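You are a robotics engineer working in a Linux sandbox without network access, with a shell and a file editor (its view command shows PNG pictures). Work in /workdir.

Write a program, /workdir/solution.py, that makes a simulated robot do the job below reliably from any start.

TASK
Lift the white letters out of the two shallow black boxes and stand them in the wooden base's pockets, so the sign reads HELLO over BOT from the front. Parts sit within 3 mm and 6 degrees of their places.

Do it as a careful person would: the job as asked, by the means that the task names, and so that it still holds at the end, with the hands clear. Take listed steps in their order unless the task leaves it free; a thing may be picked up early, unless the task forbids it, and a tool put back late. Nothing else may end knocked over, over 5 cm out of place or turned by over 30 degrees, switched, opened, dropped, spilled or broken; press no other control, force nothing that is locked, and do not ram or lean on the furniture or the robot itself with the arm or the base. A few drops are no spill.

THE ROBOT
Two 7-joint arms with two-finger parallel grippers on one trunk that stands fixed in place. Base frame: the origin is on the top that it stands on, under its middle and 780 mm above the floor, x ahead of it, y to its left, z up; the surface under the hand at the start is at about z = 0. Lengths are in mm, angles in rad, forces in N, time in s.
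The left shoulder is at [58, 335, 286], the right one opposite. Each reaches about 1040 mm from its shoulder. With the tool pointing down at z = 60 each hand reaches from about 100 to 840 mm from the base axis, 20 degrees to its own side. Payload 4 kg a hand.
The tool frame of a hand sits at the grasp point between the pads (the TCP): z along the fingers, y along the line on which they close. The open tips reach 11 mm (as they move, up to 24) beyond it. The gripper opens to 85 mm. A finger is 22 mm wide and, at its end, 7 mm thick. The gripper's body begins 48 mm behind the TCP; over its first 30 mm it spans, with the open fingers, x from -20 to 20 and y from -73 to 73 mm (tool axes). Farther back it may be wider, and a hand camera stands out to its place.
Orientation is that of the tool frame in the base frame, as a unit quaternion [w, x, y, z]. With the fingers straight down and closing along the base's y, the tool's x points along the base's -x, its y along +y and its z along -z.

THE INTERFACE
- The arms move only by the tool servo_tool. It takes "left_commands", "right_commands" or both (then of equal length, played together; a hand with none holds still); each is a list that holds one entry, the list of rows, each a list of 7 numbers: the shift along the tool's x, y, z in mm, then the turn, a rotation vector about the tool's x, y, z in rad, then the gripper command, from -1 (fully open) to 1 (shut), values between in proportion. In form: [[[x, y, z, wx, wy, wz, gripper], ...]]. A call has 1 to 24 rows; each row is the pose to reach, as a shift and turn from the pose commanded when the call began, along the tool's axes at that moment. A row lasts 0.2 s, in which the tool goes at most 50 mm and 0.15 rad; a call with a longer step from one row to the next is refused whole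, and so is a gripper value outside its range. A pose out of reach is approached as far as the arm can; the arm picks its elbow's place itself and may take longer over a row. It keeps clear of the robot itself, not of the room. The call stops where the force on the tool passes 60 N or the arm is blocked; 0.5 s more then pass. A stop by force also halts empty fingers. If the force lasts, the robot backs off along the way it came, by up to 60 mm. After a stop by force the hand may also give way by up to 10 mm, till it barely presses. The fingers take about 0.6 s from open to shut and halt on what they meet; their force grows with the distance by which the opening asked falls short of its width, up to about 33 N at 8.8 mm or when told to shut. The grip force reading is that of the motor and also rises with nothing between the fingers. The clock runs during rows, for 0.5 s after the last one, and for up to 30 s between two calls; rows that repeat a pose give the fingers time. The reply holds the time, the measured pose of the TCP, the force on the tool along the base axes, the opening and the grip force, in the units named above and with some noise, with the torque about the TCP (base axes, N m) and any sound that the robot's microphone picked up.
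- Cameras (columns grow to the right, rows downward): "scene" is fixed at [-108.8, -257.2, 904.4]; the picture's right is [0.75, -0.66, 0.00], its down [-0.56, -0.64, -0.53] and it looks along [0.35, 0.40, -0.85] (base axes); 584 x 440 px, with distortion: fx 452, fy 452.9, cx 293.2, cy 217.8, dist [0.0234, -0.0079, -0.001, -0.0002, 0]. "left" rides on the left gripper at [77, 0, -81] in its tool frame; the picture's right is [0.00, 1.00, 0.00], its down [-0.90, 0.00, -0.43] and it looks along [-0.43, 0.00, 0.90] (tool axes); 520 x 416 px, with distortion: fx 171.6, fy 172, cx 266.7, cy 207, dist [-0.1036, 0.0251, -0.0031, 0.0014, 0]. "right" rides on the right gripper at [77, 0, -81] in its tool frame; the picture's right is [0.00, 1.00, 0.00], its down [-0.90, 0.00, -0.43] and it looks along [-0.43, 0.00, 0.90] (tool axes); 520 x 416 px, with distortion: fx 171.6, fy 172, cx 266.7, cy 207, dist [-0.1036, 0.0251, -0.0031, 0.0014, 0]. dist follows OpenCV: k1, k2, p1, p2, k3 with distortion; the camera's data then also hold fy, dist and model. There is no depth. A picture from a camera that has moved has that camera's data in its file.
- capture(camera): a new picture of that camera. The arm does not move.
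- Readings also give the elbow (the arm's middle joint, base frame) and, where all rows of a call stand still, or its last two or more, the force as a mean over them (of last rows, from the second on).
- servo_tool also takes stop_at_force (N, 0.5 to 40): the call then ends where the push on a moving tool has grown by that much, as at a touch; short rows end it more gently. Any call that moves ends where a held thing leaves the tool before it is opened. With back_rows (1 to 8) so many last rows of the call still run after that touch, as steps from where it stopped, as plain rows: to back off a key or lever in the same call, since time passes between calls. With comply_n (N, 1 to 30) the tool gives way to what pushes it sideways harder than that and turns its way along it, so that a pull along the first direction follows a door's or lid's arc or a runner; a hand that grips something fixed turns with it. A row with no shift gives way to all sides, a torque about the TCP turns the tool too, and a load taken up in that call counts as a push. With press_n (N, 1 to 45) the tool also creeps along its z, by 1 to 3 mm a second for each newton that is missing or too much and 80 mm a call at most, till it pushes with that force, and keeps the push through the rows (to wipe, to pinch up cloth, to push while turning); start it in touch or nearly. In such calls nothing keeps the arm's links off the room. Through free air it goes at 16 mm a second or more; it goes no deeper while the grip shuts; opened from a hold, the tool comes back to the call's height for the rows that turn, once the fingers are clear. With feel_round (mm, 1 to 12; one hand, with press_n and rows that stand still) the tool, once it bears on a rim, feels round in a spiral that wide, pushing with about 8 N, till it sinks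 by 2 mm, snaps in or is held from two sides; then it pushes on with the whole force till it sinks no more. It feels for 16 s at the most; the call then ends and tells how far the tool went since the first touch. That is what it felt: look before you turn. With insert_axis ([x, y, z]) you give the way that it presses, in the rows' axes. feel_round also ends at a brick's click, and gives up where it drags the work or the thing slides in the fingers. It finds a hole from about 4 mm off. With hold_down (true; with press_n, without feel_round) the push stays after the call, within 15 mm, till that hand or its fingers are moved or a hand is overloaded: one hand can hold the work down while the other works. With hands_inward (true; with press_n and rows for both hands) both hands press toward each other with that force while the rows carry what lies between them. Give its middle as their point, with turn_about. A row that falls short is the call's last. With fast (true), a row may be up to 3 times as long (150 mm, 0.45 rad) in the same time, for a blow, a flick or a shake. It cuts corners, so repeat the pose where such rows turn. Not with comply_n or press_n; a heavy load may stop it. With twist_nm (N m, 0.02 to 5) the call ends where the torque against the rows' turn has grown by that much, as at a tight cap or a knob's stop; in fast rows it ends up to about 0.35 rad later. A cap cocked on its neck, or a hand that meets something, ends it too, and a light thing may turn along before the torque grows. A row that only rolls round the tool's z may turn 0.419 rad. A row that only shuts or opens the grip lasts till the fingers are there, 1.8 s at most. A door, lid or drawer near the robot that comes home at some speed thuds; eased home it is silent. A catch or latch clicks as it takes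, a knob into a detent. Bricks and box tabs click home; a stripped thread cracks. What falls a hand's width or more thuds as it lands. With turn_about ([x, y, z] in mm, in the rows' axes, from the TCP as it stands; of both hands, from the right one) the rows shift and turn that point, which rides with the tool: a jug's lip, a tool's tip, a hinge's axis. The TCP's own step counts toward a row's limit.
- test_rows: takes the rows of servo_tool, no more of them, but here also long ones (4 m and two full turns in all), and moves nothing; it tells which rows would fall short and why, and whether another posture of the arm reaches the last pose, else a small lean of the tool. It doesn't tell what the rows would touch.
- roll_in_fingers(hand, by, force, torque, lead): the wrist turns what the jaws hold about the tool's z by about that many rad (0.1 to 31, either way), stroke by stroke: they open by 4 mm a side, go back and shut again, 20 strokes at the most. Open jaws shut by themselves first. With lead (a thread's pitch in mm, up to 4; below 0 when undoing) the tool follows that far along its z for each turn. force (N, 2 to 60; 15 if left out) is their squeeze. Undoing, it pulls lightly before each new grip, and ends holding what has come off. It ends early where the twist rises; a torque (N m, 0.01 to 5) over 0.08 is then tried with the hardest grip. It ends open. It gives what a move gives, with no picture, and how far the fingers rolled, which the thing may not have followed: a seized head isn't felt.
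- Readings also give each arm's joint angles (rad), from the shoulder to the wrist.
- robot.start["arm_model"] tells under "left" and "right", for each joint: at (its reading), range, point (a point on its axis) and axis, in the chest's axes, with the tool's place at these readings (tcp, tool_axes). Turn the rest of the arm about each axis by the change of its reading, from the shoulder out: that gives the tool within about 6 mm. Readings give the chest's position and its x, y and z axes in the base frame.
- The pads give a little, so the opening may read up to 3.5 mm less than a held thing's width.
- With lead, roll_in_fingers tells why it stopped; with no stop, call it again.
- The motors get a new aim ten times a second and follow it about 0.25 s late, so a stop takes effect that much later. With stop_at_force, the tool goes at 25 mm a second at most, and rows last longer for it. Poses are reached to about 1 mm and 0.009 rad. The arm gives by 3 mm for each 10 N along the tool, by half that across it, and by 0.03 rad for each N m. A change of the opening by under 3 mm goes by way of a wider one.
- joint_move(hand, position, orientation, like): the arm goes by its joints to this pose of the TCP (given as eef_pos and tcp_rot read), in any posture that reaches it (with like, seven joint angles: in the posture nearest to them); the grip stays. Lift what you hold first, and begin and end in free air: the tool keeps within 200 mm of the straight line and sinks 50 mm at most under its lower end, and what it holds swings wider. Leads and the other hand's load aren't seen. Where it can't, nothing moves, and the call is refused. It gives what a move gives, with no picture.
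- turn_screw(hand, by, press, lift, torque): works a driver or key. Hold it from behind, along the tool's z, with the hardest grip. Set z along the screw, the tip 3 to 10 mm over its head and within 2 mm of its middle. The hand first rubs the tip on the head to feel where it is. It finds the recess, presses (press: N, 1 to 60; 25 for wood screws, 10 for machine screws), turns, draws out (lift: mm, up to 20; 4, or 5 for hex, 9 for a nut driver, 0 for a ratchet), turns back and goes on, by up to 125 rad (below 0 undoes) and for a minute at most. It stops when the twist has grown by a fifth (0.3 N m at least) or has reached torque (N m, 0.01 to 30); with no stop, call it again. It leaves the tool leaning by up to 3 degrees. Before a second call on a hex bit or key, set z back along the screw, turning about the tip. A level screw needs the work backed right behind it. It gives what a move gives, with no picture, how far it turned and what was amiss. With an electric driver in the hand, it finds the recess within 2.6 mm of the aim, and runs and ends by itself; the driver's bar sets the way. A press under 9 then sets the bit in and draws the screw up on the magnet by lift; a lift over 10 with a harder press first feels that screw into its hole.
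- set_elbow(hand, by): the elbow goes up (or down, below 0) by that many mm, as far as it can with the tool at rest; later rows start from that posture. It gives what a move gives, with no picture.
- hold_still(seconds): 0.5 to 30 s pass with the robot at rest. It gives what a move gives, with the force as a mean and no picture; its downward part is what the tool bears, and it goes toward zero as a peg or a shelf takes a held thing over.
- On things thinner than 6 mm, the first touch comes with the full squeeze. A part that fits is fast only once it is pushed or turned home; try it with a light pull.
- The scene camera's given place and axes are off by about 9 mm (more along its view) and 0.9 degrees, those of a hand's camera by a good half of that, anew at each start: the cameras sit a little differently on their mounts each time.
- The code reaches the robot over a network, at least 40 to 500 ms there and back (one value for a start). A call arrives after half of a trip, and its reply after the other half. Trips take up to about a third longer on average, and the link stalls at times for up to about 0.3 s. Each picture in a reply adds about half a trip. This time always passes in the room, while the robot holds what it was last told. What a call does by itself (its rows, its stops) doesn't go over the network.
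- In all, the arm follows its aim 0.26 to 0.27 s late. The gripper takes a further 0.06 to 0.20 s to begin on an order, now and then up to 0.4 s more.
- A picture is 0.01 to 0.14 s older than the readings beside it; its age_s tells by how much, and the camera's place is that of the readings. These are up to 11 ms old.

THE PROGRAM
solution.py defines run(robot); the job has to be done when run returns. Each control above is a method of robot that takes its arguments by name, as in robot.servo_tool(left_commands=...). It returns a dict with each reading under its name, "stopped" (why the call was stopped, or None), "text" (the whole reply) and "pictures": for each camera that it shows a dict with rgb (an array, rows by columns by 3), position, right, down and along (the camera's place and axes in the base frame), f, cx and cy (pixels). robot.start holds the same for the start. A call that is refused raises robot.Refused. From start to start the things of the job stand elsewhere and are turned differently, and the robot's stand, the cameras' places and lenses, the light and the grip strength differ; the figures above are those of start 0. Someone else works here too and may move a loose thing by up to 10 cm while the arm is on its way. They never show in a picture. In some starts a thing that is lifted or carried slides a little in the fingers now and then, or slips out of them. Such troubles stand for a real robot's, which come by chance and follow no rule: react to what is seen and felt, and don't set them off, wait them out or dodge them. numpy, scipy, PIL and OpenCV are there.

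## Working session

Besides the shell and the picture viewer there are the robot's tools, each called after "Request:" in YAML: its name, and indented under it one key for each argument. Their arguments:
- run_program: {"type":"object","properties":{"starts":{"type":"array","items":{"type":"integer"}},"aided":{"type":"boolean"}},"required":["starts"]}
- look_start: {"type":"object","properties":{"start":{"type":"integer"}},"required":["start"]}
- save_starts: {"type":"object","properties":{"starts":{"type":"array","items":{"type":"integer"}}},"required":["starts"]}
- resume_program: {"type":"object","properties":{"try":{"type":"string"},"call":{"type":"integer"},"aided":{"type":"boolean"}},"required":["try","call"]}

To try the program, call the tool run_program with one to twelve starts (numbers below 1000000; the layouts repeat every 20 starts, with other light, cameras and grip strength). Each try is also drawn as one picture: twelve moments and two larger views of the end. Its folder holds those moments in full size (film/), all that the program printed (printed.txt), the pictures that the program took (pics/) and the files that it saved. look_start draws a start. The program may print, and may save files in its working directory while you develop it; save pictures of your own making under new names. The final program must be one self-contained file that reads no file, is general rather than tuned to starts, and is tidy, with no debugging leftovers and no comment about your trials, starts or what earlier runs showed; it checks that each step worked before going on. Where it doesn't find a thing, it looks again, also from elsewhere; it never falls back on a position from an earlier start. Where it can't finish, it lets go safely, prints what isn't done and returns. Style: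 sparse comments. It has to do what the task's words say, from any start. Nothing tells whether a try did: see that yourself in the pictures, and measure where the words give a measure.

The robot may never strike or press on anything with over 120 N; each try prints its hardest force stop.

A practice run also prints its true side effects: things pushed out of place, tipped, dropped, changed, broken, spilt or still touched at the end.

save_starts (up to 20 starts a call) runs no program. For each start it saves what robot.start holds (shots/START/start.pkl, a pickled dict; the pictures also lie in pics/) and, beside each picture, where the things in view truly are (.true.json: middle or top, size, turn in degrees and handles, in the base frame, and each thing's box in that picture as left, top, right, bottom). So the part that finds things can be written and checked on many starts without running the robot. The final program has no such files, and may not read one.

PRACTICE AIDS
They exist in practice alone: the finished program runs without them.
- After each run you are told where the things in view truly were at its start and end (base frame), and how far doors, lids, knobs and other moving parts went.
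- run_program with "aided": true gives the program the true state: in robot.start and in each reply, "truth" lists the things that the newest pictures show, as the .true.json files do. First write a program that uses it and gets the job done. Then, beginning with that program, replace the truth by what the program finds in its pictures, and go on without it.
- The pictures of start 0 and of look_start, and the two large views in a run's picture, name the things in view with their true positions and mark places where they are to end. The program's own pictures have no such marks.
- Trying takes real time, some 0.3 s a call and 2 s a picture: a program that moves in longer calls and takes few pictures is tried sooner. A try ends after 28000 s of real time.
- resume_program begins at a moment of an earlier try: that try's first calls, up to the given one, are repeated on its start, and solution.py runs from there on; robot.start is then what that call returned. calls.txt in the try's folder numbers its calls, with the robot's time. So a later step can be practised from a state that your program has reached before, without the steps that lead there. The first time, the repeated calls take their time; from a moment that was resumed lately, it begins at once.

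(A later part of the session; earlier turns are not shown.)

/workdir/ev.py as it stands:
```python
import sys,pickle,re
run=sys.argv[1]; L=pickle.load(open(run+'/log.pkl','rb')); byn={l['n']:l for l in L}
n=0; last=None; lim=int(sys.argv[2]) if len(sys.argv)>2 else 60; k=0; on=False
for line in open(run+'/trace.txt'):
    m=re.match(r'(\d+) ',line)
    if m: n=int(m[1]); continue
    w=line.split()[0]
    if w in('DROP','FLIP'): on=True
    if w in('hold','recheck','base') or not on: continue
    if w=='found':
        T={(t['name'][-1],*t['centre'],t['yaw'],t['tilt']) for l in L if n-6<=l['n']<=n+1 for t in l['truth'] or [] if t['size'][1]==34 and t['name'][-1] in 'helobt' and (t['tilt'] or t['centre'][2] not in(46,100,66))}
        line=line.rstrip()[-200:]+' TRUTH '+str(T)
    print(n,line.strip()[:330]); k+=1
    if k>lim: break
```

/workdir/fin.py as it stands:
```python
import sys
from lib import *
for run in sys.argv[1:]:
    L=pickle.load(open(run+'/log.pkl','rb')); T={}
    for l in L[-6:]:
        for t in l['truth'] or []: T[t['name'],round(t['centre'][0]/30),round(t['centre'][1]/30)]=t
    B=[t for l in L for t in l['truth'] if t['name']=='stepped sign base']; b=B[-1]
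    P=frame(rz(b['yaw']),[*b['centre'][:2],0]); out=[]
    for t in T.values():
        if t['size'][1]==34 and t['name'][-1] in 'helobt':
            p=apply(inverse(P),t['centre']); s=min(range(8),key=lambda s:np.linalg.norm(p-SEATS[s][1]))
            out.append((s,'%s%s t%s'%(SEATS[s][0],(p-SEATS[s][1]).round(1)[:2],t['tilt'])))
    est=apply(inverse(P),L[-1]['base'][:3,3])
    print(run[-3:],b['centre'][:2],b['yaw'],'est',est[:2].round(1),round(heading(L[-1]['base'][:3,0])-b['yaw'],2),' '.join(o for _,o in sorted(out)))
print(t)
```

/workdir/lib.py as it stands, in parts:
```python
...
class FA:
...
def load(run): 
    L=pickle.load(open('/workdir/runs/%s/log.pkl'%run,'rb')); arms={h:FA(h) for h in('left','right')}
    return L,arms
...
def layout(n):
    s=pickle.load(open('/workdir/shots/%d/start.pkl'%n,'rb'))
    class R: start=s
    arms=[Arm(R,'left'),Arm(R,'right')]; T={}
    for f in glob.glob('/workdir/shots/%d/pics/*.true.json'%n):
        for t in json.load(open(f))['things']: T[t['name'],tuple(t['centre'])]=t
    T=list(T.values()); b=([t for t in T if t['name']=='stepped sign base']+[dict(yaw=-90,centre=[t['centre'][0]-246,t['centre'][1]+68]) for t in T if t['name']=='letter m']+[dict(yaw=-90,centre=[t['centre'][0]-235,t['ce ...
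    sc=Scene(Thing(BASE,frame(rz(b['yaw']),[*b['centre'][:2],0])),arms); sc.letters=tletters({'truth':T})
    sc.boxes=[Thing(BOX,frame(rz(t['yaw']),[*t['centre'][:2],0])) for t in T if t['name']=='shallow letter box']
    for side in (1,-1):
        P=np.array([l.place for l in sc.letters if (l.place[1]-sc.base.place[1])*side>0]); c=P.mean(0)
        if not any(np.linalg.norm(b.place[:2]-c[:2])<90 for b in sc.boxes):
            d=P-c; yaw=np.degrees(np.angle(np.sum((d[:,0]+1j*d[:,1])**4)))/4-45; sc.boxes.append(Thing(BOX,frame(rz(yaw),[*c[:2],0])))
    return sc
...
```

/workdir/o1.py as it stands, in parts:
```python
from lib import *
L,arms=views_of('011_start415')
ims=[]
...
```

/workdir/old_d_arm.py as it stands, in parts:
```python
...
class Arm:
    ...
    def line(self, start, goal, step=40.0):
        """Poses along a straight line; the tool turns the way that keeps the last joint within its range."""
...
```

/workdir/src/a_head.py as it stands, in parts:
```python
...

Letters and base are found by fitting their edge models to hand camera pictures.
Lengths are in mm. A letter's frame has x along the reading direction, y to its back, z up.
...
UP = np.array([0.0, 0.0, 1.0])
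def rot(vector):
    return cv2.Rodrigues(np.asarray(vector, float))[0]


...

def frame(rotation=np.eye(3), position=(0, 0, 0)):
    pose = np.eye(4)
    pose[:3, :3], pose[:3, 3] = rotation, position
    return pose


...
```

```bash
cd /workdir; python fin.py runs/012_* | cut -c1-260; tail -n 42 runs/012_start510/trace.txt | cut -c1-250
```

```text
501 [315.0, 30.0] -90.0 est [ 0.3 -0. ] -0.49 H[-0.4  0.2] t0 E[0.8 1.2] t0 L[1.  0.2] t0 L[0.2 0.2] t0 O[-0.6 -0.8] t0 B[0.7 0.4] t0 O[0.  0.4] t180 T[ 0.3 -0.6] t0
504 [315.0, -70.0] -90.0 est [0.1 0. ] 0.45 H[-1.4 -0.8] t0 E[-0.2 -0.8] t0 L[0.  1.2] t0 L[1.2 1.2] t0 O[0.4 0.2] t0 B[ 0.7 -0.6] t0 O[ 1.  -0.6] t0 T[1.3 0.4] t0
506 [315.0, 80.0] -90.0 est [ 0.6 -0.2] -0.15 H[0.6 0.2] t0 E[0.8 0.2] t0 L[-1.   0.2] t0 L[1.2 0.2] t0 O[0.4 0.2] t180 B[1.7 0.4] t0 O[ 0.  -0.6] t0 T[ 0.3 -1.6] t0
507 [315.0, 130.0] -90.0 est [ 0.4 -0.2] -0.26 H[0.6 0.2] t0 E[-0.2  0.2] t0 L[1.  0.2] t0 L[ 0.2 -0.8] t0 O[ 0.4 -0.8] t0 B[-0.3  0.4] t0 O[1.  0.4] t0 T[-0.7 -0.6] t0
509 [315.0, 80.0] -90.0 est [0.3 0.4] 0.07 H[-1.4  1.2] t0 E[ 0.8 -0.8] t0 L[ 0.  -0.8] t0 L[-0.8  0.2] t0 O[-0.6  1.2] t0 B[-0.3  0.4] t0 O[2.  0.4] t0 T[0.3 0.4] t0
510 [215.0, -70.0] -90.0 est [-0.4  0.4] 0.2 H[-127.4  -67.8] t90 H[-135.4   -9.8] t91 H[-144.4   26.2] t0 H[-147.4   30.2] t0 H[-236.4  -49.8] t0 O[149.4 -65.8] t0 O[179.4  20.2] t2 O[248.4 -53.8] t0 O[264.4   7.2] t0 O[-1.   0.4] t0 T[1.3 0.4] t0
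513 [265.0, 30.0] -90.0 est [-0.5  0.4] -0.41 H[0.6 1.2] t0 E[-0.2  0.2] t0 L[-1.   0.2] t0 L[0.2 0.2] t0 O[ 0.4 -0.8] t0 B[-1.3 -0.6] t0 O[-1.   0.4] t0 T[-0.7 -0.6] t0
517 [315.0, 80.0] -90.0 est [-0.3 -0.3] 0.06 H[0.6 0.2] t0 E[-0.2  1.2] t0 L[ 0.  -0.8] t0 L[1.2 0.2] t0 O[0.4 0.2] t0 B[-0.3  0.4] t0 O[1.  0.4] t0 T[-0.7  0.4] t0
{'name': 'letter box', 'centre': [666.0, -283.0, 47.0], 'size': [221.0, 140.0, 94.0], 'yaw': -102.0, 'tilt': 0, 'foot_top_z': [0.0, 94.0]}
66 t201 l servo_tool<creep<pick [283.6 287.2  85. ] w45 F[ 0.2 -1.1  0.7] J[ 0.6  0.3  0.4  2.5 -0.1  0.4  1.4] 
68 t204 l servo_tool<grip<pick [283.7 287.1  85.2] w34 F[ 0.3 -0.8  0.9] J[ 0.6  0.3  0.4  2.5 -0.1  0.4  1.4] 
69 t206 l servo_tool<move [282.1 287.9 185.1] w34 F[0.4 0.2 0.4] J[ 0.7 -0.   0.4  2.3  0.1  0.9  1.2] 
   hold [-0.5  0.  18.9] 0.5
71 t212 l servo_tool<move<travel<put<put [ 173.2 -139.6  183.9] w34 F[ 0.4 -0.4  0.7] J[ 1.4  0.6  0.1  1.5 -0.   1.2  0.3] 
72 t214 l servo_tool<move<travel<put<put [ 175.5 -139.5  101. ] w34 F[-0.8 -0.4 -0.5] J[ 1.4  0.7  0.1  1.6 -0.   1.   0.3] 
   hold [-0.5  0.  18.9] 0.2
74 t217 l servo_tool<creep<insert<put<put [ 175.1 -140.7   76.8] w34 F[-1.1  0.7  0.2] J[ 1.4  0.7  0.1  1.6 -0.   0.9  0.3] 
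75 t220 l servo_tool<creep<insert<put<put [ 172.9 -140.7   65.3] w34 F[0.3 1.6 0.7] J[ 1.4  0.7  0.1  1.6 -0.   0.9  0.3] ["stopped in row 6 (left hand): the force on the tool changed by as much as was asked; the commanded pose now lies on the row's 
   hold [ 0.5  0.1 19.7] 2.7
77 t222 l servo_tool<grip<let_go<put<put [ 173.6 -141.3   65.1] w41 F[ 0.3 -0.7 -0.3] J[ 1.4  0.7  0.1  1.6 -0.   0.9  0.3] 
78 t224 l servo_tool<move<let_go<put<put [ 174.  -140.9  117.8] w41 F[ 0.2  0.2 -0.8] J[ 1.4  0.7  0.   1.6 -0.   1.   0.2] 
   recheck T [ 172.7 -139.1   46. ] 7 True
   FLIP O [0. 1. 0.]
   == right O [ 273.3 -386.1   65.9] -> None [245.2 203.3  53. ] grasp [ 0.  18.8 23.4] 60 lean 35.0
80 t233 l servo_tool<move<travel<park<use [259.8 331.  317.6] w41 F[ 0.2 -0.8  0. ] J[ 0.9 -0.4  0.6  2.1  0.2  1.4 -0.4] 
81 t234 l servo_tool<move<straighten<travel<park [260.1 331.1 332.7] w41 F[-0.1  0.3  0.6] J[ 0.9 -0.4  0.6  2.   0.2  1.4 -0.4] 
82 t238 l joint_move<swing<straighten<travel<park<use<pick [259.6 331.5 333.6] w41 F[ 0.3 -0.4 -1. ] J[-0.  -0.3  0.   2.  -0.   1.4  0. ] 
83 t239 l servo_tool<move<travel<park<use [260.3 330.2 320.4] w41 F[ 0.   0.  -0.5] J[-0.  -0.3 -0.   2.  -0.   1.4  0. ] 
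84 t244 l servo_tool<move<park<use<pick [ 24.5 526.9 339.9] w85 F[ 1.1 -0.1  0.4] J[-0.8 -0.4  0.6  2.   0.2  1.5 -0.4] 
85 t250 r servo_tool<move<use<pick [ 261.8 -328.2  317.8] w85 F[-0.1 -0.1  0.1] J[ 0.4 -0.3  0.3  2.   0.1  1.4 -0.1] 
86 t255 r servo_tool<move<travel<pick [ 275.5 -369.9  140.3] w71 F[0.3 0.2 0. ] J[0.7 0.4 0.2 2.4 0.5 0.9 0.5] 
87 t256 r servo_tool<move<travel<pick [ 274.2 -367.5  130.6] w71 F[-0.2 -0.2 -0.9] J[0.7 0.4 0.2 2.4 0.5 0.8 0.5] 
89 t260 r servo_tool<creep<pick [ 278.2 -367.    88.5] w71 F[0.2 0.8 0.1] J[0.7 0.5 0.2 2.4 0.6 0.7 0.4] 
91 t263 r servo_tool<grip<pick [ 278.6 -366.6   87.8] w60 F[-0.3 -0.1 -0.3] J[0.7 0.5 0.2 2.4 0.6 0.7 0.4] 
92 t265 r servo_tool<move [ 278.7 -366.7  188. ] w60 F[ 0.2  0.1 -0.3] J[0.7 0.2 0.2 2.3 0.5 1.1 0.6] 
   hold [-4.4  0.  29.9] 1.0
94 t272 r servo_tool<move<travel<put<put [263.  -14.  176.9] w60 F[-0.2  0.3 -0.8] J[ 0.9  0.3 -0.1  1.9  0.1  0.9 -0.5] 
95 t278 r servo_tool<move<travel<put<put [221.5 202.8 177.1] w60 F[-0.3  0.7  0.3] J[ 1.8  0.8  0.1  1.5  1.   1.2 -2.3] 
96 t280 r servo_tool<move<travel<put<put [224.1 202.5 142.6] w60 F[-0.1 -0.8 -0.3] J[ 1.8  0.9  0.1  1.5  1.   1.2 -2.3] 
   hold [-4.4  0.  29.9] 90.2
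98 t283 r servo_tool<creep<put<put [222.5 202.9 131.9] w60 F[ 0.3  0.4 -0.2] J[ 1.8  0.9  0.1  1.5  1.   1.2 -2.4] ["stopped in row 7 (right hand): the force on the tool changed by as much as was asked; the commanded pose now lies on the row's line, 
99 t285 r servo_tool<grip<let_go<put<put [222.9 202.4 132.6] w67 F[ 0.4 -0.8  0.1] J[ 1.8  0.9  0.1  1.5  1.   1.2 -2.4] 
100 t286 r servo_tool<move<let_go<put<put [222.4 202.6 165.3] w67 F[ 0.  -0.5 -1.1] J[ 1.8  0.9  0.1  1.5  1.   1.2 -2.3] 
   recheck O [245.2 203.3  53. ] None False
102 t288 r servo_tool<move<free_hand [222.4 203.2 166.5] w67 F[-0.2  0.3 -0.5] J[ 1.8  0.9  0.1  1.5  1.   1.2 -2.3] 
   review [222.4 202.6 165.3]
103 t290 r servo_tool<move<travel<park<use [222.2 203.5 233.7] w67 F[ 0.6 -0.7 -0.8] J[ 1.8  0.8  0.1  1.4  1.   1.3 -2.2] ['right hand out of reach, approached as far as the arm can: row 4 (row 4: the arm would meet the other arm; short by 23.0 mm a
104 t292 r servo_tool<move<free_hand<withdraw [222.  203.4 233.5] w67 F[0.8 0.3 0.1] J[ 1.8  0.8  0.1  1.4  1.   1.3 -2.2] 
105 t297 r servo_tool<move<travel<park<withdraw [ 511.4 -324.3  319.8] w67 F[ 0.8 -0.3  0.9] J[ 0.1  0.3  0.1  1.4 -0.   1.4  0. ] 
106 t300 r servo_tool<move<travel<park<withdraw [ 258.6 -329.1  321.9] w67 F[-0.3 -0.4 -0.4] J[ 0.1 -0.3  0.   2.   0.   1.4 -0. ] 
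107 t306 r servo_tool<move<park<withdraw [  22.7 -527.3  341.2] w86 F[-0.4 -0.3  0.6] J[-0.7 -0.4  0.6  2.   0.3  1.5 -0.5] 
```

```bash
cd /workdir && python ev.py runs/012_start506 90 | grep -v found | cut -c1-200; grep -n "blocked" runs/012_start506/trace.txt | cut -c1-200
```

```text
155 DROP L 0.63 [325.9 -16.7 206.7]
157 review [325.9 -16.7 206.7]
169 == right L [ 198.3 -103.9   17.4] -> None [ 267.9 -217.1   53. ] grasp [-14.   16.9  13.5] 18 lean 5.0
185 == left E [255.1 469.1  66.4] -> 1 [355.9 148.  100. ] grasp [-2.  0. 10.] 34 lean 1.0
208 FLIP H [-1.  0.  0.]
208 == right H [ 301.3 -326.2   66.5] -> None [ 300.  -319.6   64.3] grasp [-8.5  0.  11.3] 34 lean 45.0
228 == right L [ 268.1 -218.    53.4] -> None [ 267.9 -217.1   66. ] grasp [-14.   21.2  15.6] 18 lean 45.0
244 == right L [ 267.4 -217.8   66.2] -> 2 [355.7  79.2  99.9] grasp [-20.   0.  18.] 34 lean 0.0
263 == right H [ 300.1 -320.3   65.2] -> 0 [356.1 216.8 100. ] grasp [-18.5   0.   11.2] 34 lean 65.0
267 review [ 300.1 -320.3   65.2]
272 == right H [ 299.9 -319.9   64.9] -> 0 [356.1 216.8 100. ] grasp [-20.5   0.   27.4] 34 lean 60.0
276 review [ 299.9 -319.9   64.9]
281 == right H [ 299.8 -319.8   64.9] -> 0 [356.1 216.8 100. ] grasp [-18.5   0.   11.2] 34 lean 65.0
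285 review [ 299.8 -319.8   64.9]
292 == right H [ 299.4 -320.    64.7] -> 0 [356.1 216.8 100. ] grasp [-20.5   0.   27.4] 34 lean 60.0
296 review [ 299.4 -320.    64.7]
301 == right H [ 299.7 -319.9   64.9] -> 0 [356.1 216.8 100. ] grasp [-18.5   0.   11.2] 34 lean 65.0
305 review [ 299.7 -319.9   64.9]
310 == right H [ 299.8 -319.8   65. ] -> 0 [356.1 216.8 100. ] grasp [-20.5   0.   27.4] 34 lean 60.0
314 review [ 299.8 -319.8   65. ]
319 == right H [ 299.6 -319.8   64.9] -> 0 [356.1 216.8 100. ] grasp [-18.5   0.   11.2] 34 lean 65.0
323 review [ 299.6 -319.8   64.9]
328 == right H [ 299.8 -319.9   64.9] -> 0 [356.1 216.8 100. ] grasp [-20.5   0.   27.4] 34 lean 60.0
332 review [ 299.8 -319.9   64.9]
337 == right H [ 299.9 -319.7   64.9] -> 0 [356.1 216.8 100. ] grasp [-18.5   0.   11.2] 34 lean 65.0
341 review [ 299.9 -319.7   64.9]
346 == right H [ 299.5 -319.9   64.8] -> None [ 284.  -268.3   64.3] grasp [-6.2  0.  -1.5] 34 lean 5.0
363 == right H [ 283.8 -268.5   65.5] -> 0 [356.1 216.8 100. ] grasp [-20.5   0.   27.4] 34 lean 61.0
369 review [ 283.8 -268.5   65.5]
375 == right H [ 283.5 -268.9   64.8] -> 0 [356.1 216.8 100. ] grasp [-5.8  0.  22.1] 34 lean 60.0
381 review [ 283.5 -268.9   64.8]
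389 == right H [ 283.9 -268.8   64.9] -> 0 [356.1 216.8 100. ] grasp [-20.5   0.   27.4] 34 lean 60.0
395 review [ 283.9 -268.8   64.9]
401 == right H [ 283.9 -268.8   64.5] -> 0 [356.1 216.8 100. ] grasp [-5.8  0.  22.1] 34 lean 60.0
436 == right O [355.5 -62.9 100.5] -> 4 [355.4 -58.4  99.9] grasp [-1.2  0.  13.9] 34 lean 11.0
470 == right O [355.  -61.  100.5] -> 4 [355.4 -58.4  99.9] grasp [-1.2  0.  13.9] 34 lean 10.0
504 == right O [355.4 -58.7 100.4] -> 4 [355.4 -58.4  99.9] grasp [-1.2  0.  13.9] 34 lean 11.0
248:266 t691 r servo_tool<move<travel<pick [ 300.3 -317.8  217.7] w45 F[-0.5 -0.3 -0.3] J[-0.5  0.6  0.4  2.1 -0.7  1.6 -0.1] ['the right forearm leant on something, up to 46 N', 'hardest press of bas
258:275 t744 r servo_tool<move<travel<pick [ 303.6 -342.4  208.2] w45 F[-0.1  0.9  0.1] J[-0.4  0.6  0.5  2.  -0.6  1.6 -0.1] ['the right forearm leant on something, up to 56 N', 'hardest press of bas
268:284 t795 r servo_tool<move<travel<pick [ 301.6 -324.1  216.9] w45 F[ 0.1 -0.1 -0.7] J[-0.4  0.6  0.6  2.1 -0.7  1.7 -0. ] ['the right forearm leant on something, up to 36 N', 'hardest press of bas
280:295 t849 r servo_tool<move<travel<pick [ 299.6 -345.3  207.8] w45 F[ 0.4 -0.7  1.2] J[-0.7  0.6  0.2  2.  -0.6  1.5 -0.2] ['the right forearm leant on something, up to 16 N', 'hardest press of bas
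290:304 t902 r servo_tool<move<travel<pick [ 299.7 -329.9  215.5] w45 F[ 0.4  0.6 -0.3] J[-0.6  0.6  0.3  2.  -0.6  1.6 -0.2] ['the right forearm leant on something, up to 16 N', 'hardest press of bas
300:313 t953 r servo_tool<move<travel<pick [ 305.8 -343.   209.5] w45 F[-0.1  0.5  0.4] J[-0.6  0.6  0.3  2.  -0.6  1.5 -0.2] ['the right forearm leant on something, up to 67 N', 'hardest press of bas
310:322 t1004 r servo_tool<move<travel<pick [ 300.4 -323.8  218.1] w45 F[-0.4  0.7 -0.5] J[-0.5  0.6  0.3  2.1 -0.6  1.6 -0.1] ['the right forearm leant on something, up to 48 N', 'hardest press of ba
320:331 t1057 r servo_tool<move<travel<pick [ 303.1 -342.3  209. ] w45 F[-0.2 -1.  -0.2] J[-0.5  0.6  0.4  2.  -0.6  1.6 -0.1] ['the right forearm leant on something, up to 43 N', 'hardest press of ba
330:340 t1108 r servo_tool<move<travel<pick [ 302.  -325.5  217.3] w45 F[ 0.7 -0.4  0. ] J[-0.5  0.6  0.4  2.1 -0.7  1.6 -0.1] ['the right forearm leant on something, up to 36 N', 'hardest press of ba
```

View /workdir/runs/012_start506/film.png

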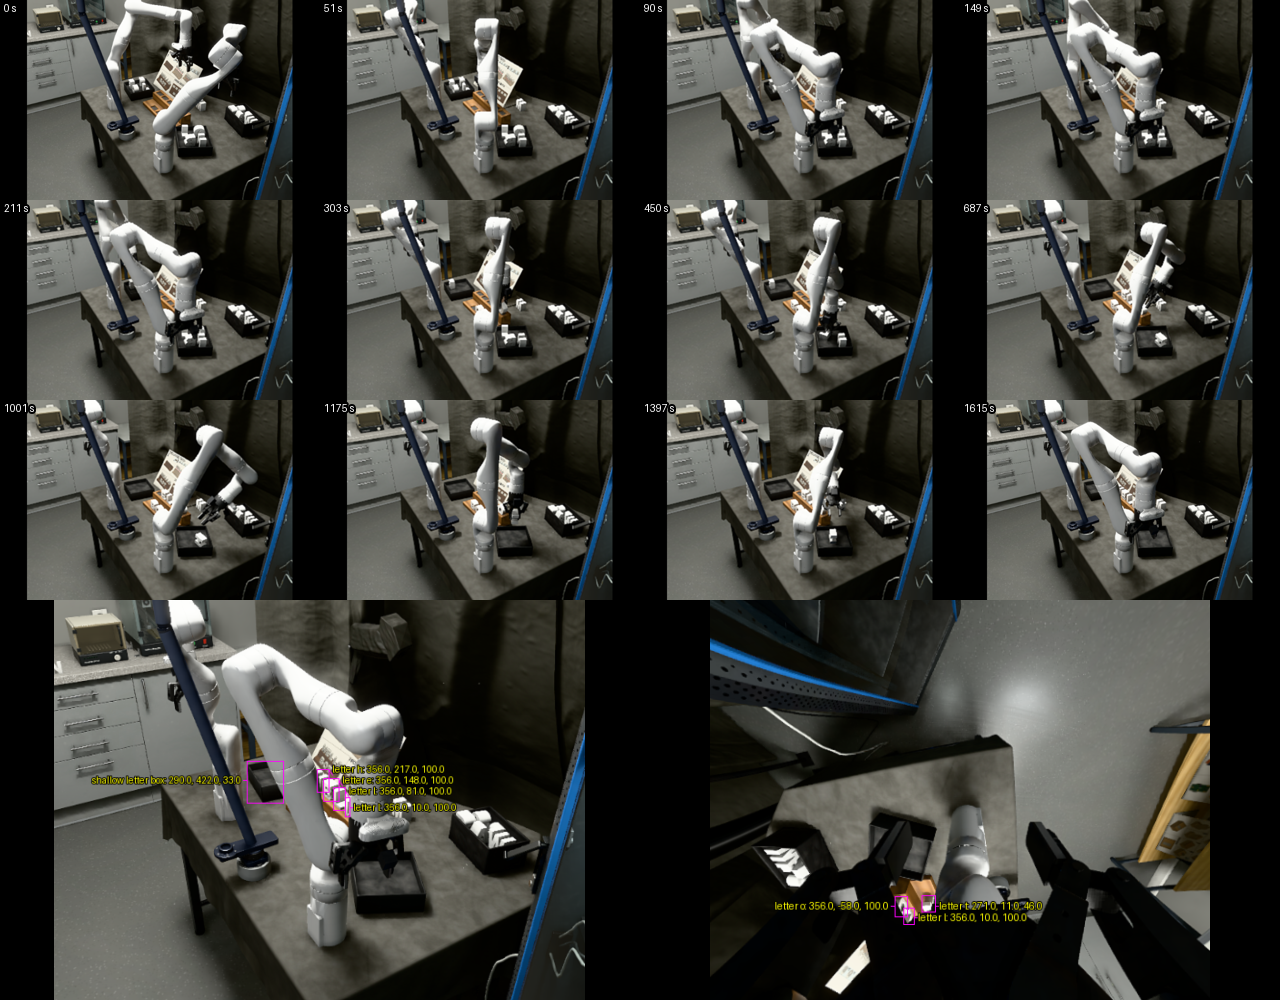

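```bash
cd /workdir && sed -n 244,249p runs/012_start506/trace.txt; sed -n '256,258p;278,280p' runs/012_start506/trace.txt; sed -n 103,103p runs/012_start510/calls.txt | cut -c1-300; grep "^103 " runs/012_start510/trace.txt; grep -l -E "leant|press of" runs/*/trace.txt; python - <<'E'
from lib import *
import re
sc=layout(6); a=sc.arms[1]; print(a.lengths,a.shoulder,a.signs)
def fk(a,j):
    j=np.array(j)*a.signs; R=rot(UP*j[0])@rot([0,j[1],0]); e=a.shoulder+R@UP*a.lengths[0]; R=R@rot(UP*j[2])@rot([0,j[3],0]); w=e+R@UP*a.lengths[1]; R=R@rot(UP*j[4])@rot([0,j[5],0]); return e,w,w+R@UP*a.lengths[2]
for ln in open('runs/012_start506/trace.txt'):
    if 'leant' in ln or 'met something' in ln:
        j=np.array(re.search(r'J\[(.*?)\]',ln)[1].split(),float); print(ln[:70],*[p.round() for p in fk(a,j)])
mx={}
for f in glob.glob('runs/01[012]*/trace.txt')+glob.glob('runs/009*/trace.txt'):
    for ln in open(f):
        m=re.match(r'\d+ t\d+ ([lr]) .*J\[(.*?)\]',ln)
        if m and 'leant' not in ln:
            e,w,t=fk(sc.arms[m[1]=='r'],np.array(m[2].split(),float)); k=int(round(w[1]/100)); 
            if w[0]>mx.get(k,[0])[0]: mx[k]=w.round()
print(sorted(mx.items()))
E
```

```text
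263 t651 r servo_tool<move<let_go<put<put [356.4 101.1 169.2] w41 F[ 0.7 -1.   0.7] J[ 0.8  0.7 -0.3  1.4  0.2  1.1  0.5] 
   recheck L [355.7  80.1  99.9] 2 True
   == right H [ 300.1 -320.3   65.2] -> 0 [356.1 216.8 100. ] grasp [-18.5   0.   11.2] 34 lean 65.0
265 t687 r servo_tool<move<travel<pick [ 325.9 -129.   197.7] w45 F[ 0.1 -0.6 -0.8] J[ 0.4  0.6  0.1  1.6 -0.3  1.5 -0.4] 
266 t691 r servo_tool<move<travel<pick [ 300.3 -317.8  217.7] w45 F[-0.5 -0.3 -0.3] J[-0.5  0.6  0.4  2.1 -0.7  1.6 -0.1] ['the right forearm leant on something, up to 46 N', 'hardest press of base, trunk or arm so far: 36 N', 'stops so far: 1', 'stopped in row 19 (right hand): the arm was blocked (forearm on something outside); the commanded pose is now the measured one']
267 t692 r servo_tool<move<free_hand [ 300.3 -317.8  217.7] w45 F[ 0.3  1.  -0.7] J[-0.5  0.6  0.4  2.1 -0.7  1.6 -0.1] ['the right forearm leant on something, up to 5 N', 'hardest press of base, trunk or arm so far: 36 N', 'stops so far: 1']
   == right H [ 299.9 -319.9   64.9] -> 0 [356.1 216.8 100. ] grasp [-20.5   0.   27.4] 34 lean 60.0
274 t740 r servo_tool<move<travel<pick [ 296.5 -324.9  202.1] w45 F[ 0.4 -0.9  0.6] J[ 0.2  0.4  0.2  1.9 -0.   1.5  0.1] ['hardest press of base, trunk or arm so far: 36 N', 'stops so far: 1']
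275 t744 r servo_tool<move<travel<pick [ 303.6 -342.4  208.2] w45 F[-0.1  0.9  0.1] J[-0.4  0.6  0.5  2.  -0.6  1.6 -0.1] ['the right forearm leant on something, up to 56 N', 'hardest press of base, trunk or arm so far: 56 N', 'stops so far: 2', 'stopped in row 19 (right hand): the arm was blocked (forearm on something outside); the commanded pose is now the measured one']
   == right H [ 299.4 -320.    64.7] -> 0 [356.1 216.8 100. ] grasp [-20.5   0.   27.4] 34 lean 60.0
294 t846 r servo_tool<move<travel<pick [ 301.  -327.3  202.5] w45 F[-0.2 -0.4 -0.1] J[-0.2  0.5 -0.1  1.8 -0.1  1.5 -0.2] ['hardest press of base, trunk or arm so far: 56 N', 'stops so far: 3']
295 t849 r servo_tool<move<travel<pick [ 299.6 -345.3  207.8] w45 F[ 0.4 -0.7  1.2] J[-0.7  0.6  0.2  2.  -0.6  1.5 -0.2] ['the right forearm leant on something, up to 16 N', 'hardest press of base, trunk or arm so far: 56 N', 'stops so far: 4', 'stopped in row 15 (right hand): the arm was blocked; the commanded pose is now the measured one']
103 290.2 s servo_tool
103 t290 r servo_tool<move<travel<park<use [222.2 203.5 233.7] w67 F[ 0.6 -0.7 -0.8] J[ 1.8  0.8  0.1  1.4  1.   1.3 -2.2] ['right hand out of reach, approached as far as the arm can: row 4 (row 4: the arm would meet the other arm; short by 23.0 mm and 0.0 rad)']
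runs/012_start506/trace.txt
[420.72 314.3  309.5 ] [  60.03 -329.81  285.7 ] [ 1.  1. -1.  1. -1.  1. -1.]
266 t691 r servo_tool<move<travel<pick [ 300.3 -317.8  217.7] w45 F[-0 [ 269. -444.  633.] [ 320. -592.  361.] [ 304. -318.  218.]
267 t692 r servo_tool<move<free_hand [ 300.3 -317.8  217.7] w45 F[ 0.3 [ 269. -444.  633.] [ 320. -592.  361.] [ 304. -318.  218.]
268 t697 r servo_tool<move<travel<look<look_round [ 314.  -335.4  195. [ 102. -326.  704.] [ 331. -378.  496.] [ 297. -327.  193.]
275 t744 r servo_tool<move<travel<pick [ 303.6 -342.4  208.2] w45 F[-0 [ 279. -422.  633.] [ 348. -600.  383.] [ 298. -353.  204.]
276 t745 r servo_tool<move<free_hand [ 303.8 -342.4  208.3] w45 F[-0.7 [ 279. -422.  633.] [ 348. -600.  383.] [ 298. -353.  204.]
277 t749 r servo_tool<move<travel<look<look_round [ 294.7 -339.5  195. [  60. -330.  706.] [ 290. -376.  497.] [ 285. -326.  192.]
284 t795 r servo_tool<move<travel<pick [ 301.6 -324.1  216.9] w45 F[ 0 [ 279. -422.  633.] [ 307. -600.  376.] [ 298. -326.  233.]
285 t796 r servo_tool<move<free_hand [ 301.6 -324.1  216.9] w45 F[-0.3 [ 279. -422.  633.] [ 307. -600.  376.] [ 298. -326.  233.]
286 t799 r servo_tool<move<travel<look<look_round [ 304.8 -339.7  196. [ 100. -317.  704.] [ 324. -398.  499.] [ 296. -353.  194.]
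295 t849 r servo_tool<move<travel<pick [ 299.6 -345.3  207.8] w45 F[ 0 [ 242. -483.  633.] [ 325. -628.  367.] [ 311. -370.  196.]
296 t850 r servo_tool<move<free_hand [ 299.6 -345.4  207.8] w45 F[ 0.1 [ 242. -483.  633.] [ 325. -628.  367.] [ 311. -370.  196.]
297 t855 r servo_tool<move<travel<look<look_round [ 313.1 -335.5  195. [ 102. -334.  704.] [ 355. -359.  519.] [ 340. -332.  211.]
304 t902 r servo_tool<move<travel<pick [ 299.7 -329.9  215.5] w45 F[ 0 [ 256. -464.  633.] [ 333. -619.  371.] [ 301. -354.  215.]
305 t903 r servo_tool<move<free_hand [ 299.7 -329.9  215.5] w45 F[ 0.8 [ 256. -464.  633.] [ 333. -619.  371.] [ 301. -354.  215.]
306 t907 r servo_tool<move<travel<look<look_round [ 293.8 -339.4  195. [  60. -330.  706.] [ 290. -376.  497.] [ 285. -326.  192.]
313 t953 r servo_tool<move<travel<pick [ 305.8 -343.   209.5] w45 F[-0 [ 256. -464.  633.] [ 333. -619.  371.] [ 309. -370.  189.]
314 t954 r servo_tool<move<free_hand [ 306.  -343.1  209.4] w45 F[ 0.5 [ 256. -464.  633.] [ 333. -619.  371.] [ 309. -370.  189.]
315 t957 r servo_tool<move<travel<look<look_round [ 305.  -339.8  196. [ 102. -330.  704.] [ 331. -380.  495.] [ 297. -327.  193.]
322 t1004 r servo_tool<move<travel<pick [ 300.4 -323.8  218.1] w45 F[- [ 269. -444.  633.] [ 339. -574.  356.] [ 274. -302.  222.]
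323 t1005 r servo_tool<move<free_hand [ 300.5 -323.9  218.2] w45 F[-0. [ 269. -444.  633.] [ 339. -574.  356.] [ 274. -302.  222.]
324 t1009 r servo_tool<move<travel<look<look_round [ 313.8 -335.   194 [ 102. -330.  704.] [ 331. -380.  495.] [ 297. -327.  193.]
331 t1057 r servo_tool<move<travel<pick [ 303.1 -342.3  209. ] w45 F[- [ 269. -444.  633.] [ 341. -610.  376.] [ 299. -353.  209.]
332 t1058 r servo_tool<move<free_hand [ 303.1 -342.3  209. ] w45 F[ 0. [ 269. -444.  633.] [ 341. -610.  376.] [ 299. -353.  209.]
333 t1062 r servo_tool<move<travel<look<look_round [ 294.1 -339.6  195 [  60. -330.  706.] [ 290. -376.  497.] [ 285. -326.  192.]
340 t1108 r servo_tool<move<travel<pick [ 302.  -325.5  217.3] w45 F[  [ 269. -444.  633.] [ 320. -592.  361.] [ 304. -318.  218.]
341 t1109 r servo_tool<move<free_hand [ 301.9 -325.5  217.3] w45 F[ 0. [ 269. -444.  633.] [ 320. -592.  361.] [ 304. -318.  218.]
342 t1112 r servo_tool<move<travel<look<look_round [ 304.9 -339.6  195 [ 102. -326.  704.] [ 325. -403.  497.] [ 296. -352.  193.]
[(-7, array([ 360., -684.,  268.])), (-6, array([ 498., -555.,  677.])), (-5, array([ 472., -522.,  473.])), (-4, array([ 512., -380.,  691.])), (-3, array([ 495., -317.,  648.])), (-2, array([ 532., -151.,  399.])), (-1, array([ 568., -140.,  450.])), (0, array([553.,  36., 671.])), (1, array([543.,  89., 696.])), (2, array([471., 153., 669.])), (3, array([437., 346., 504.])), (4, array([429., 413., 503.])), (5, array([401., 492., 504.])), (6, array([481., 644., 424.])), (7, array([490., 651., 371.])), (8, array([277., 768., 337.]))]
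```

```bash
cd /workdir && ls runs/012_start506/film; python - <<'E'
import cv2,glob,numpy as np
f=sorted(glob.glob('/workdir/runs/012_start506/film/*')); ims=[cv2.imread(f[i]) for i in (7,8)]
im=np.hstack([cv2.resize(np.uint8((i/255.)**.5*255),None,fx=1.3,fy=1.3) for i in ims]); cv2.imwrite('/workdir/f1.png',im); print(im.shape)
E
```

```text
00_0s.png
01_51s.png
02_90s.png
03_149s.png
04_211s.png
05_303s.png
06_450s.png
07_687s.png
08_1001s.png
09_1175s.png
10_1397s.png
11_1615s.png
(520, 1664, 3)
```

View /workdir/f1.png

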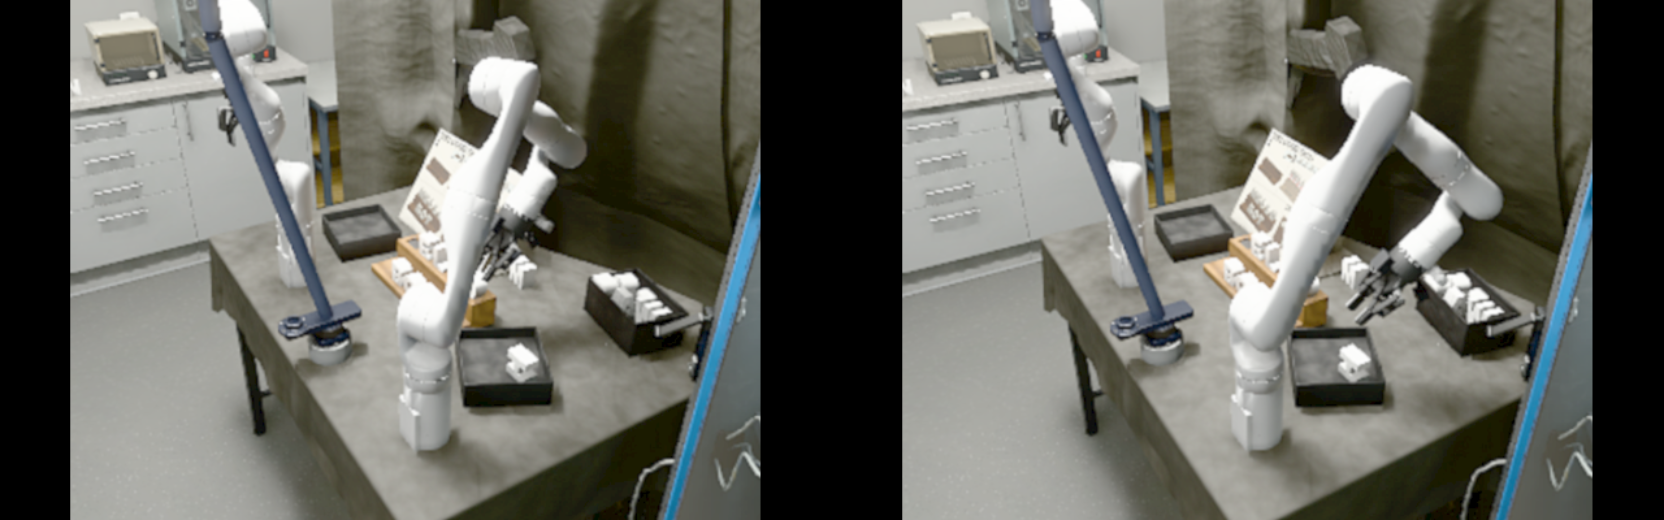

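```bash
cd /workdir && ls shots | tr '\n' ' '; cat > r1.py <<'E'
from lib import *
ims=[]
for n in (1,2,3,4,5,6,7,8,9):
    s=pickle.load(open('shots/%d/start.pkl'%n,'rb')); p=s['pictures']['scene']; sc=layout(n)
    im=np.uint8((np.array(p['rgb'])/255.)**.5*255).copy()
    R=np.array([p['right'],p['down'],p['along']])
    def px(P): q=(np.array(P)-p['position'])@R.T; return tuple(np.int32(q[:2]/q[2]*p['f']+[p['cx'],p['cy']]))
    b=sc.base.place
    a,c=px(b+[15,-720,0]),px(b+[15,-720,365]); cv2.line(im,a,c,(255,0,0),1); cv2.circle(im,c,4,(255,0,0),-1)
    cv2.putText(im,'%d %s cam%s'%(n,b[:2],(p['position']-b).round()),(5,15),0,.45,(255,255,0)); ims.append(cv2.resize(im,(584,440)))
cv2.imwrite('r1.png',np.vstack([np.hstack(ims[i:i+3]) for i in (0,3,6)])[...,::-1])
E
python r1.py
```

```text
0 1 10 11 12 13 14 15 16 17 18 19 2 3 4 5 6 7 8 9 
```

View /workdir/r1.png

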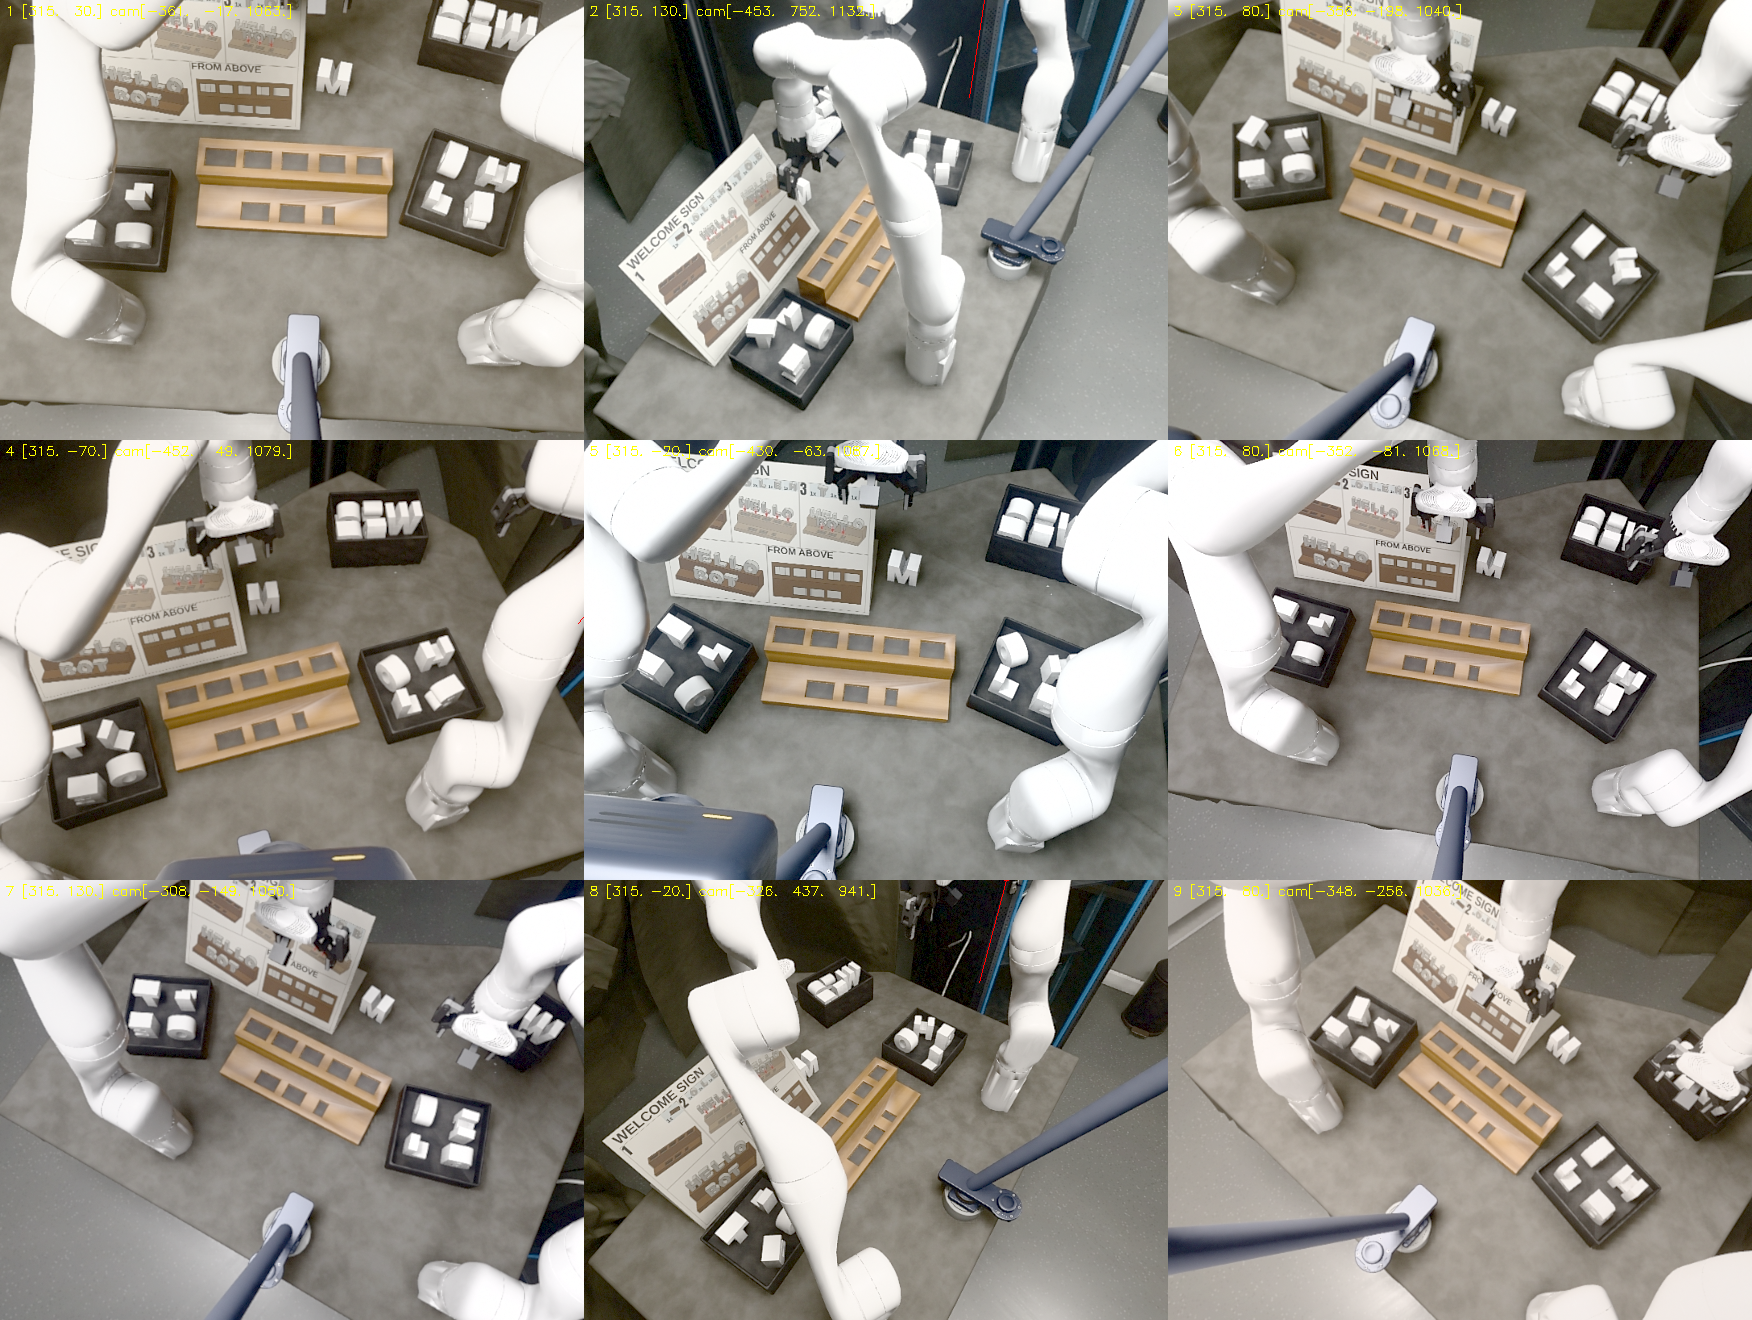

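```bash
cd /workdir && cat > r2.py <<'E'
from lib import *
G=np.arange(-1200,1200,4.); X,Y=np.meshgrid(-G,-G,indexing='ij')  # rows: x decreasing; cols: y decreasing
def top(p,b,z,lens=True):
    R=np.array([p['right'],p['down'],p['along']]); q=(np.dstack([X+b[0],Y+b[1],X*0+z])-p['position'])@R.T
    u=q[...,:2]/np.maximum(q[...,2:],1); r2=(u**2).sum(-1,keepdims=True); d=p['dist']; uv=u*(1+d[0]*r2+d[1]*r2**2)*p['f']+[p['cx'],p['cy']]
    uv[(q[...,2]<10)|(r2[...,0]>3)]=-10
    return cv2.remap(np.array(p['rgb']),np.float32(uv),None,cv2.INTER_LINEAR)
acc=np.zeros(X.shape); cnt=0; mean=[]
for n in range(20):
    s=pickle.load(open('shots/%d/start.pkl'%n,'rb')); p=s['pictures']['scene']; b=layout(n).base.place
    mean.append(top(p,b,0))
    for z in (-100,100):
        t=np.float32(top(p,b,z)); acc+=(t[...,2]>2*t[...,0]+15)&(t[...,1]>1.5*t[...,0]+8)
for run in ('011_start400','011_start402','011_start415','011_start405','011_start408'):
    L=pickle.load(open('runs/%s/log.pkl'%run,'rb')); b=L[-1]['base'][:3,3]
    for l in L[:40]:
        t=np.float32(top(l['pic'],b,100)); acc+=(t[...,2]>2*t[...,0]+15)&(t[...,1]>1.5*t[...,0]+8)
m=np.float32(mean); m[m.sum(-1)==0]=np.nan; im=np.nan_to_num(np.nanmedian(m,0)); im=np.uint8((im/255)**.5*255)
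im2=np.uint8(np.dstack([(acc/acc.max())**.7*255]*3))
out=cv2.resize(np.hstack([im,im2]),None,fx=1.5,fy=1.5)
for o in (0,900):
  for k in range(-1000,1001,200):
    c=int((1200-k)/4*1.5); cv2.line(out,(c+o,0),(c+o,900),(90,90,0),1); cv2.line(out,(o,c),(o+900,c),(90,90,0),1); cv2.putText(out,str(k),(c+o,12),0,.4,(255,255,0)); cv2.putText(out,str(k),(o,c),0,.4,(255,255,0))
cv2.imwrite('r2.png',out[...,::-1])
E
python r2.py 2>&1 | grep -v Warn
```

```text
  m=np.float32(mean); m[m.sum(-1)==0]=np.nan; im=np.nan_to_num(np.nanmedian(m,0)); im=np.uint8((im/255)**.5*255)
```

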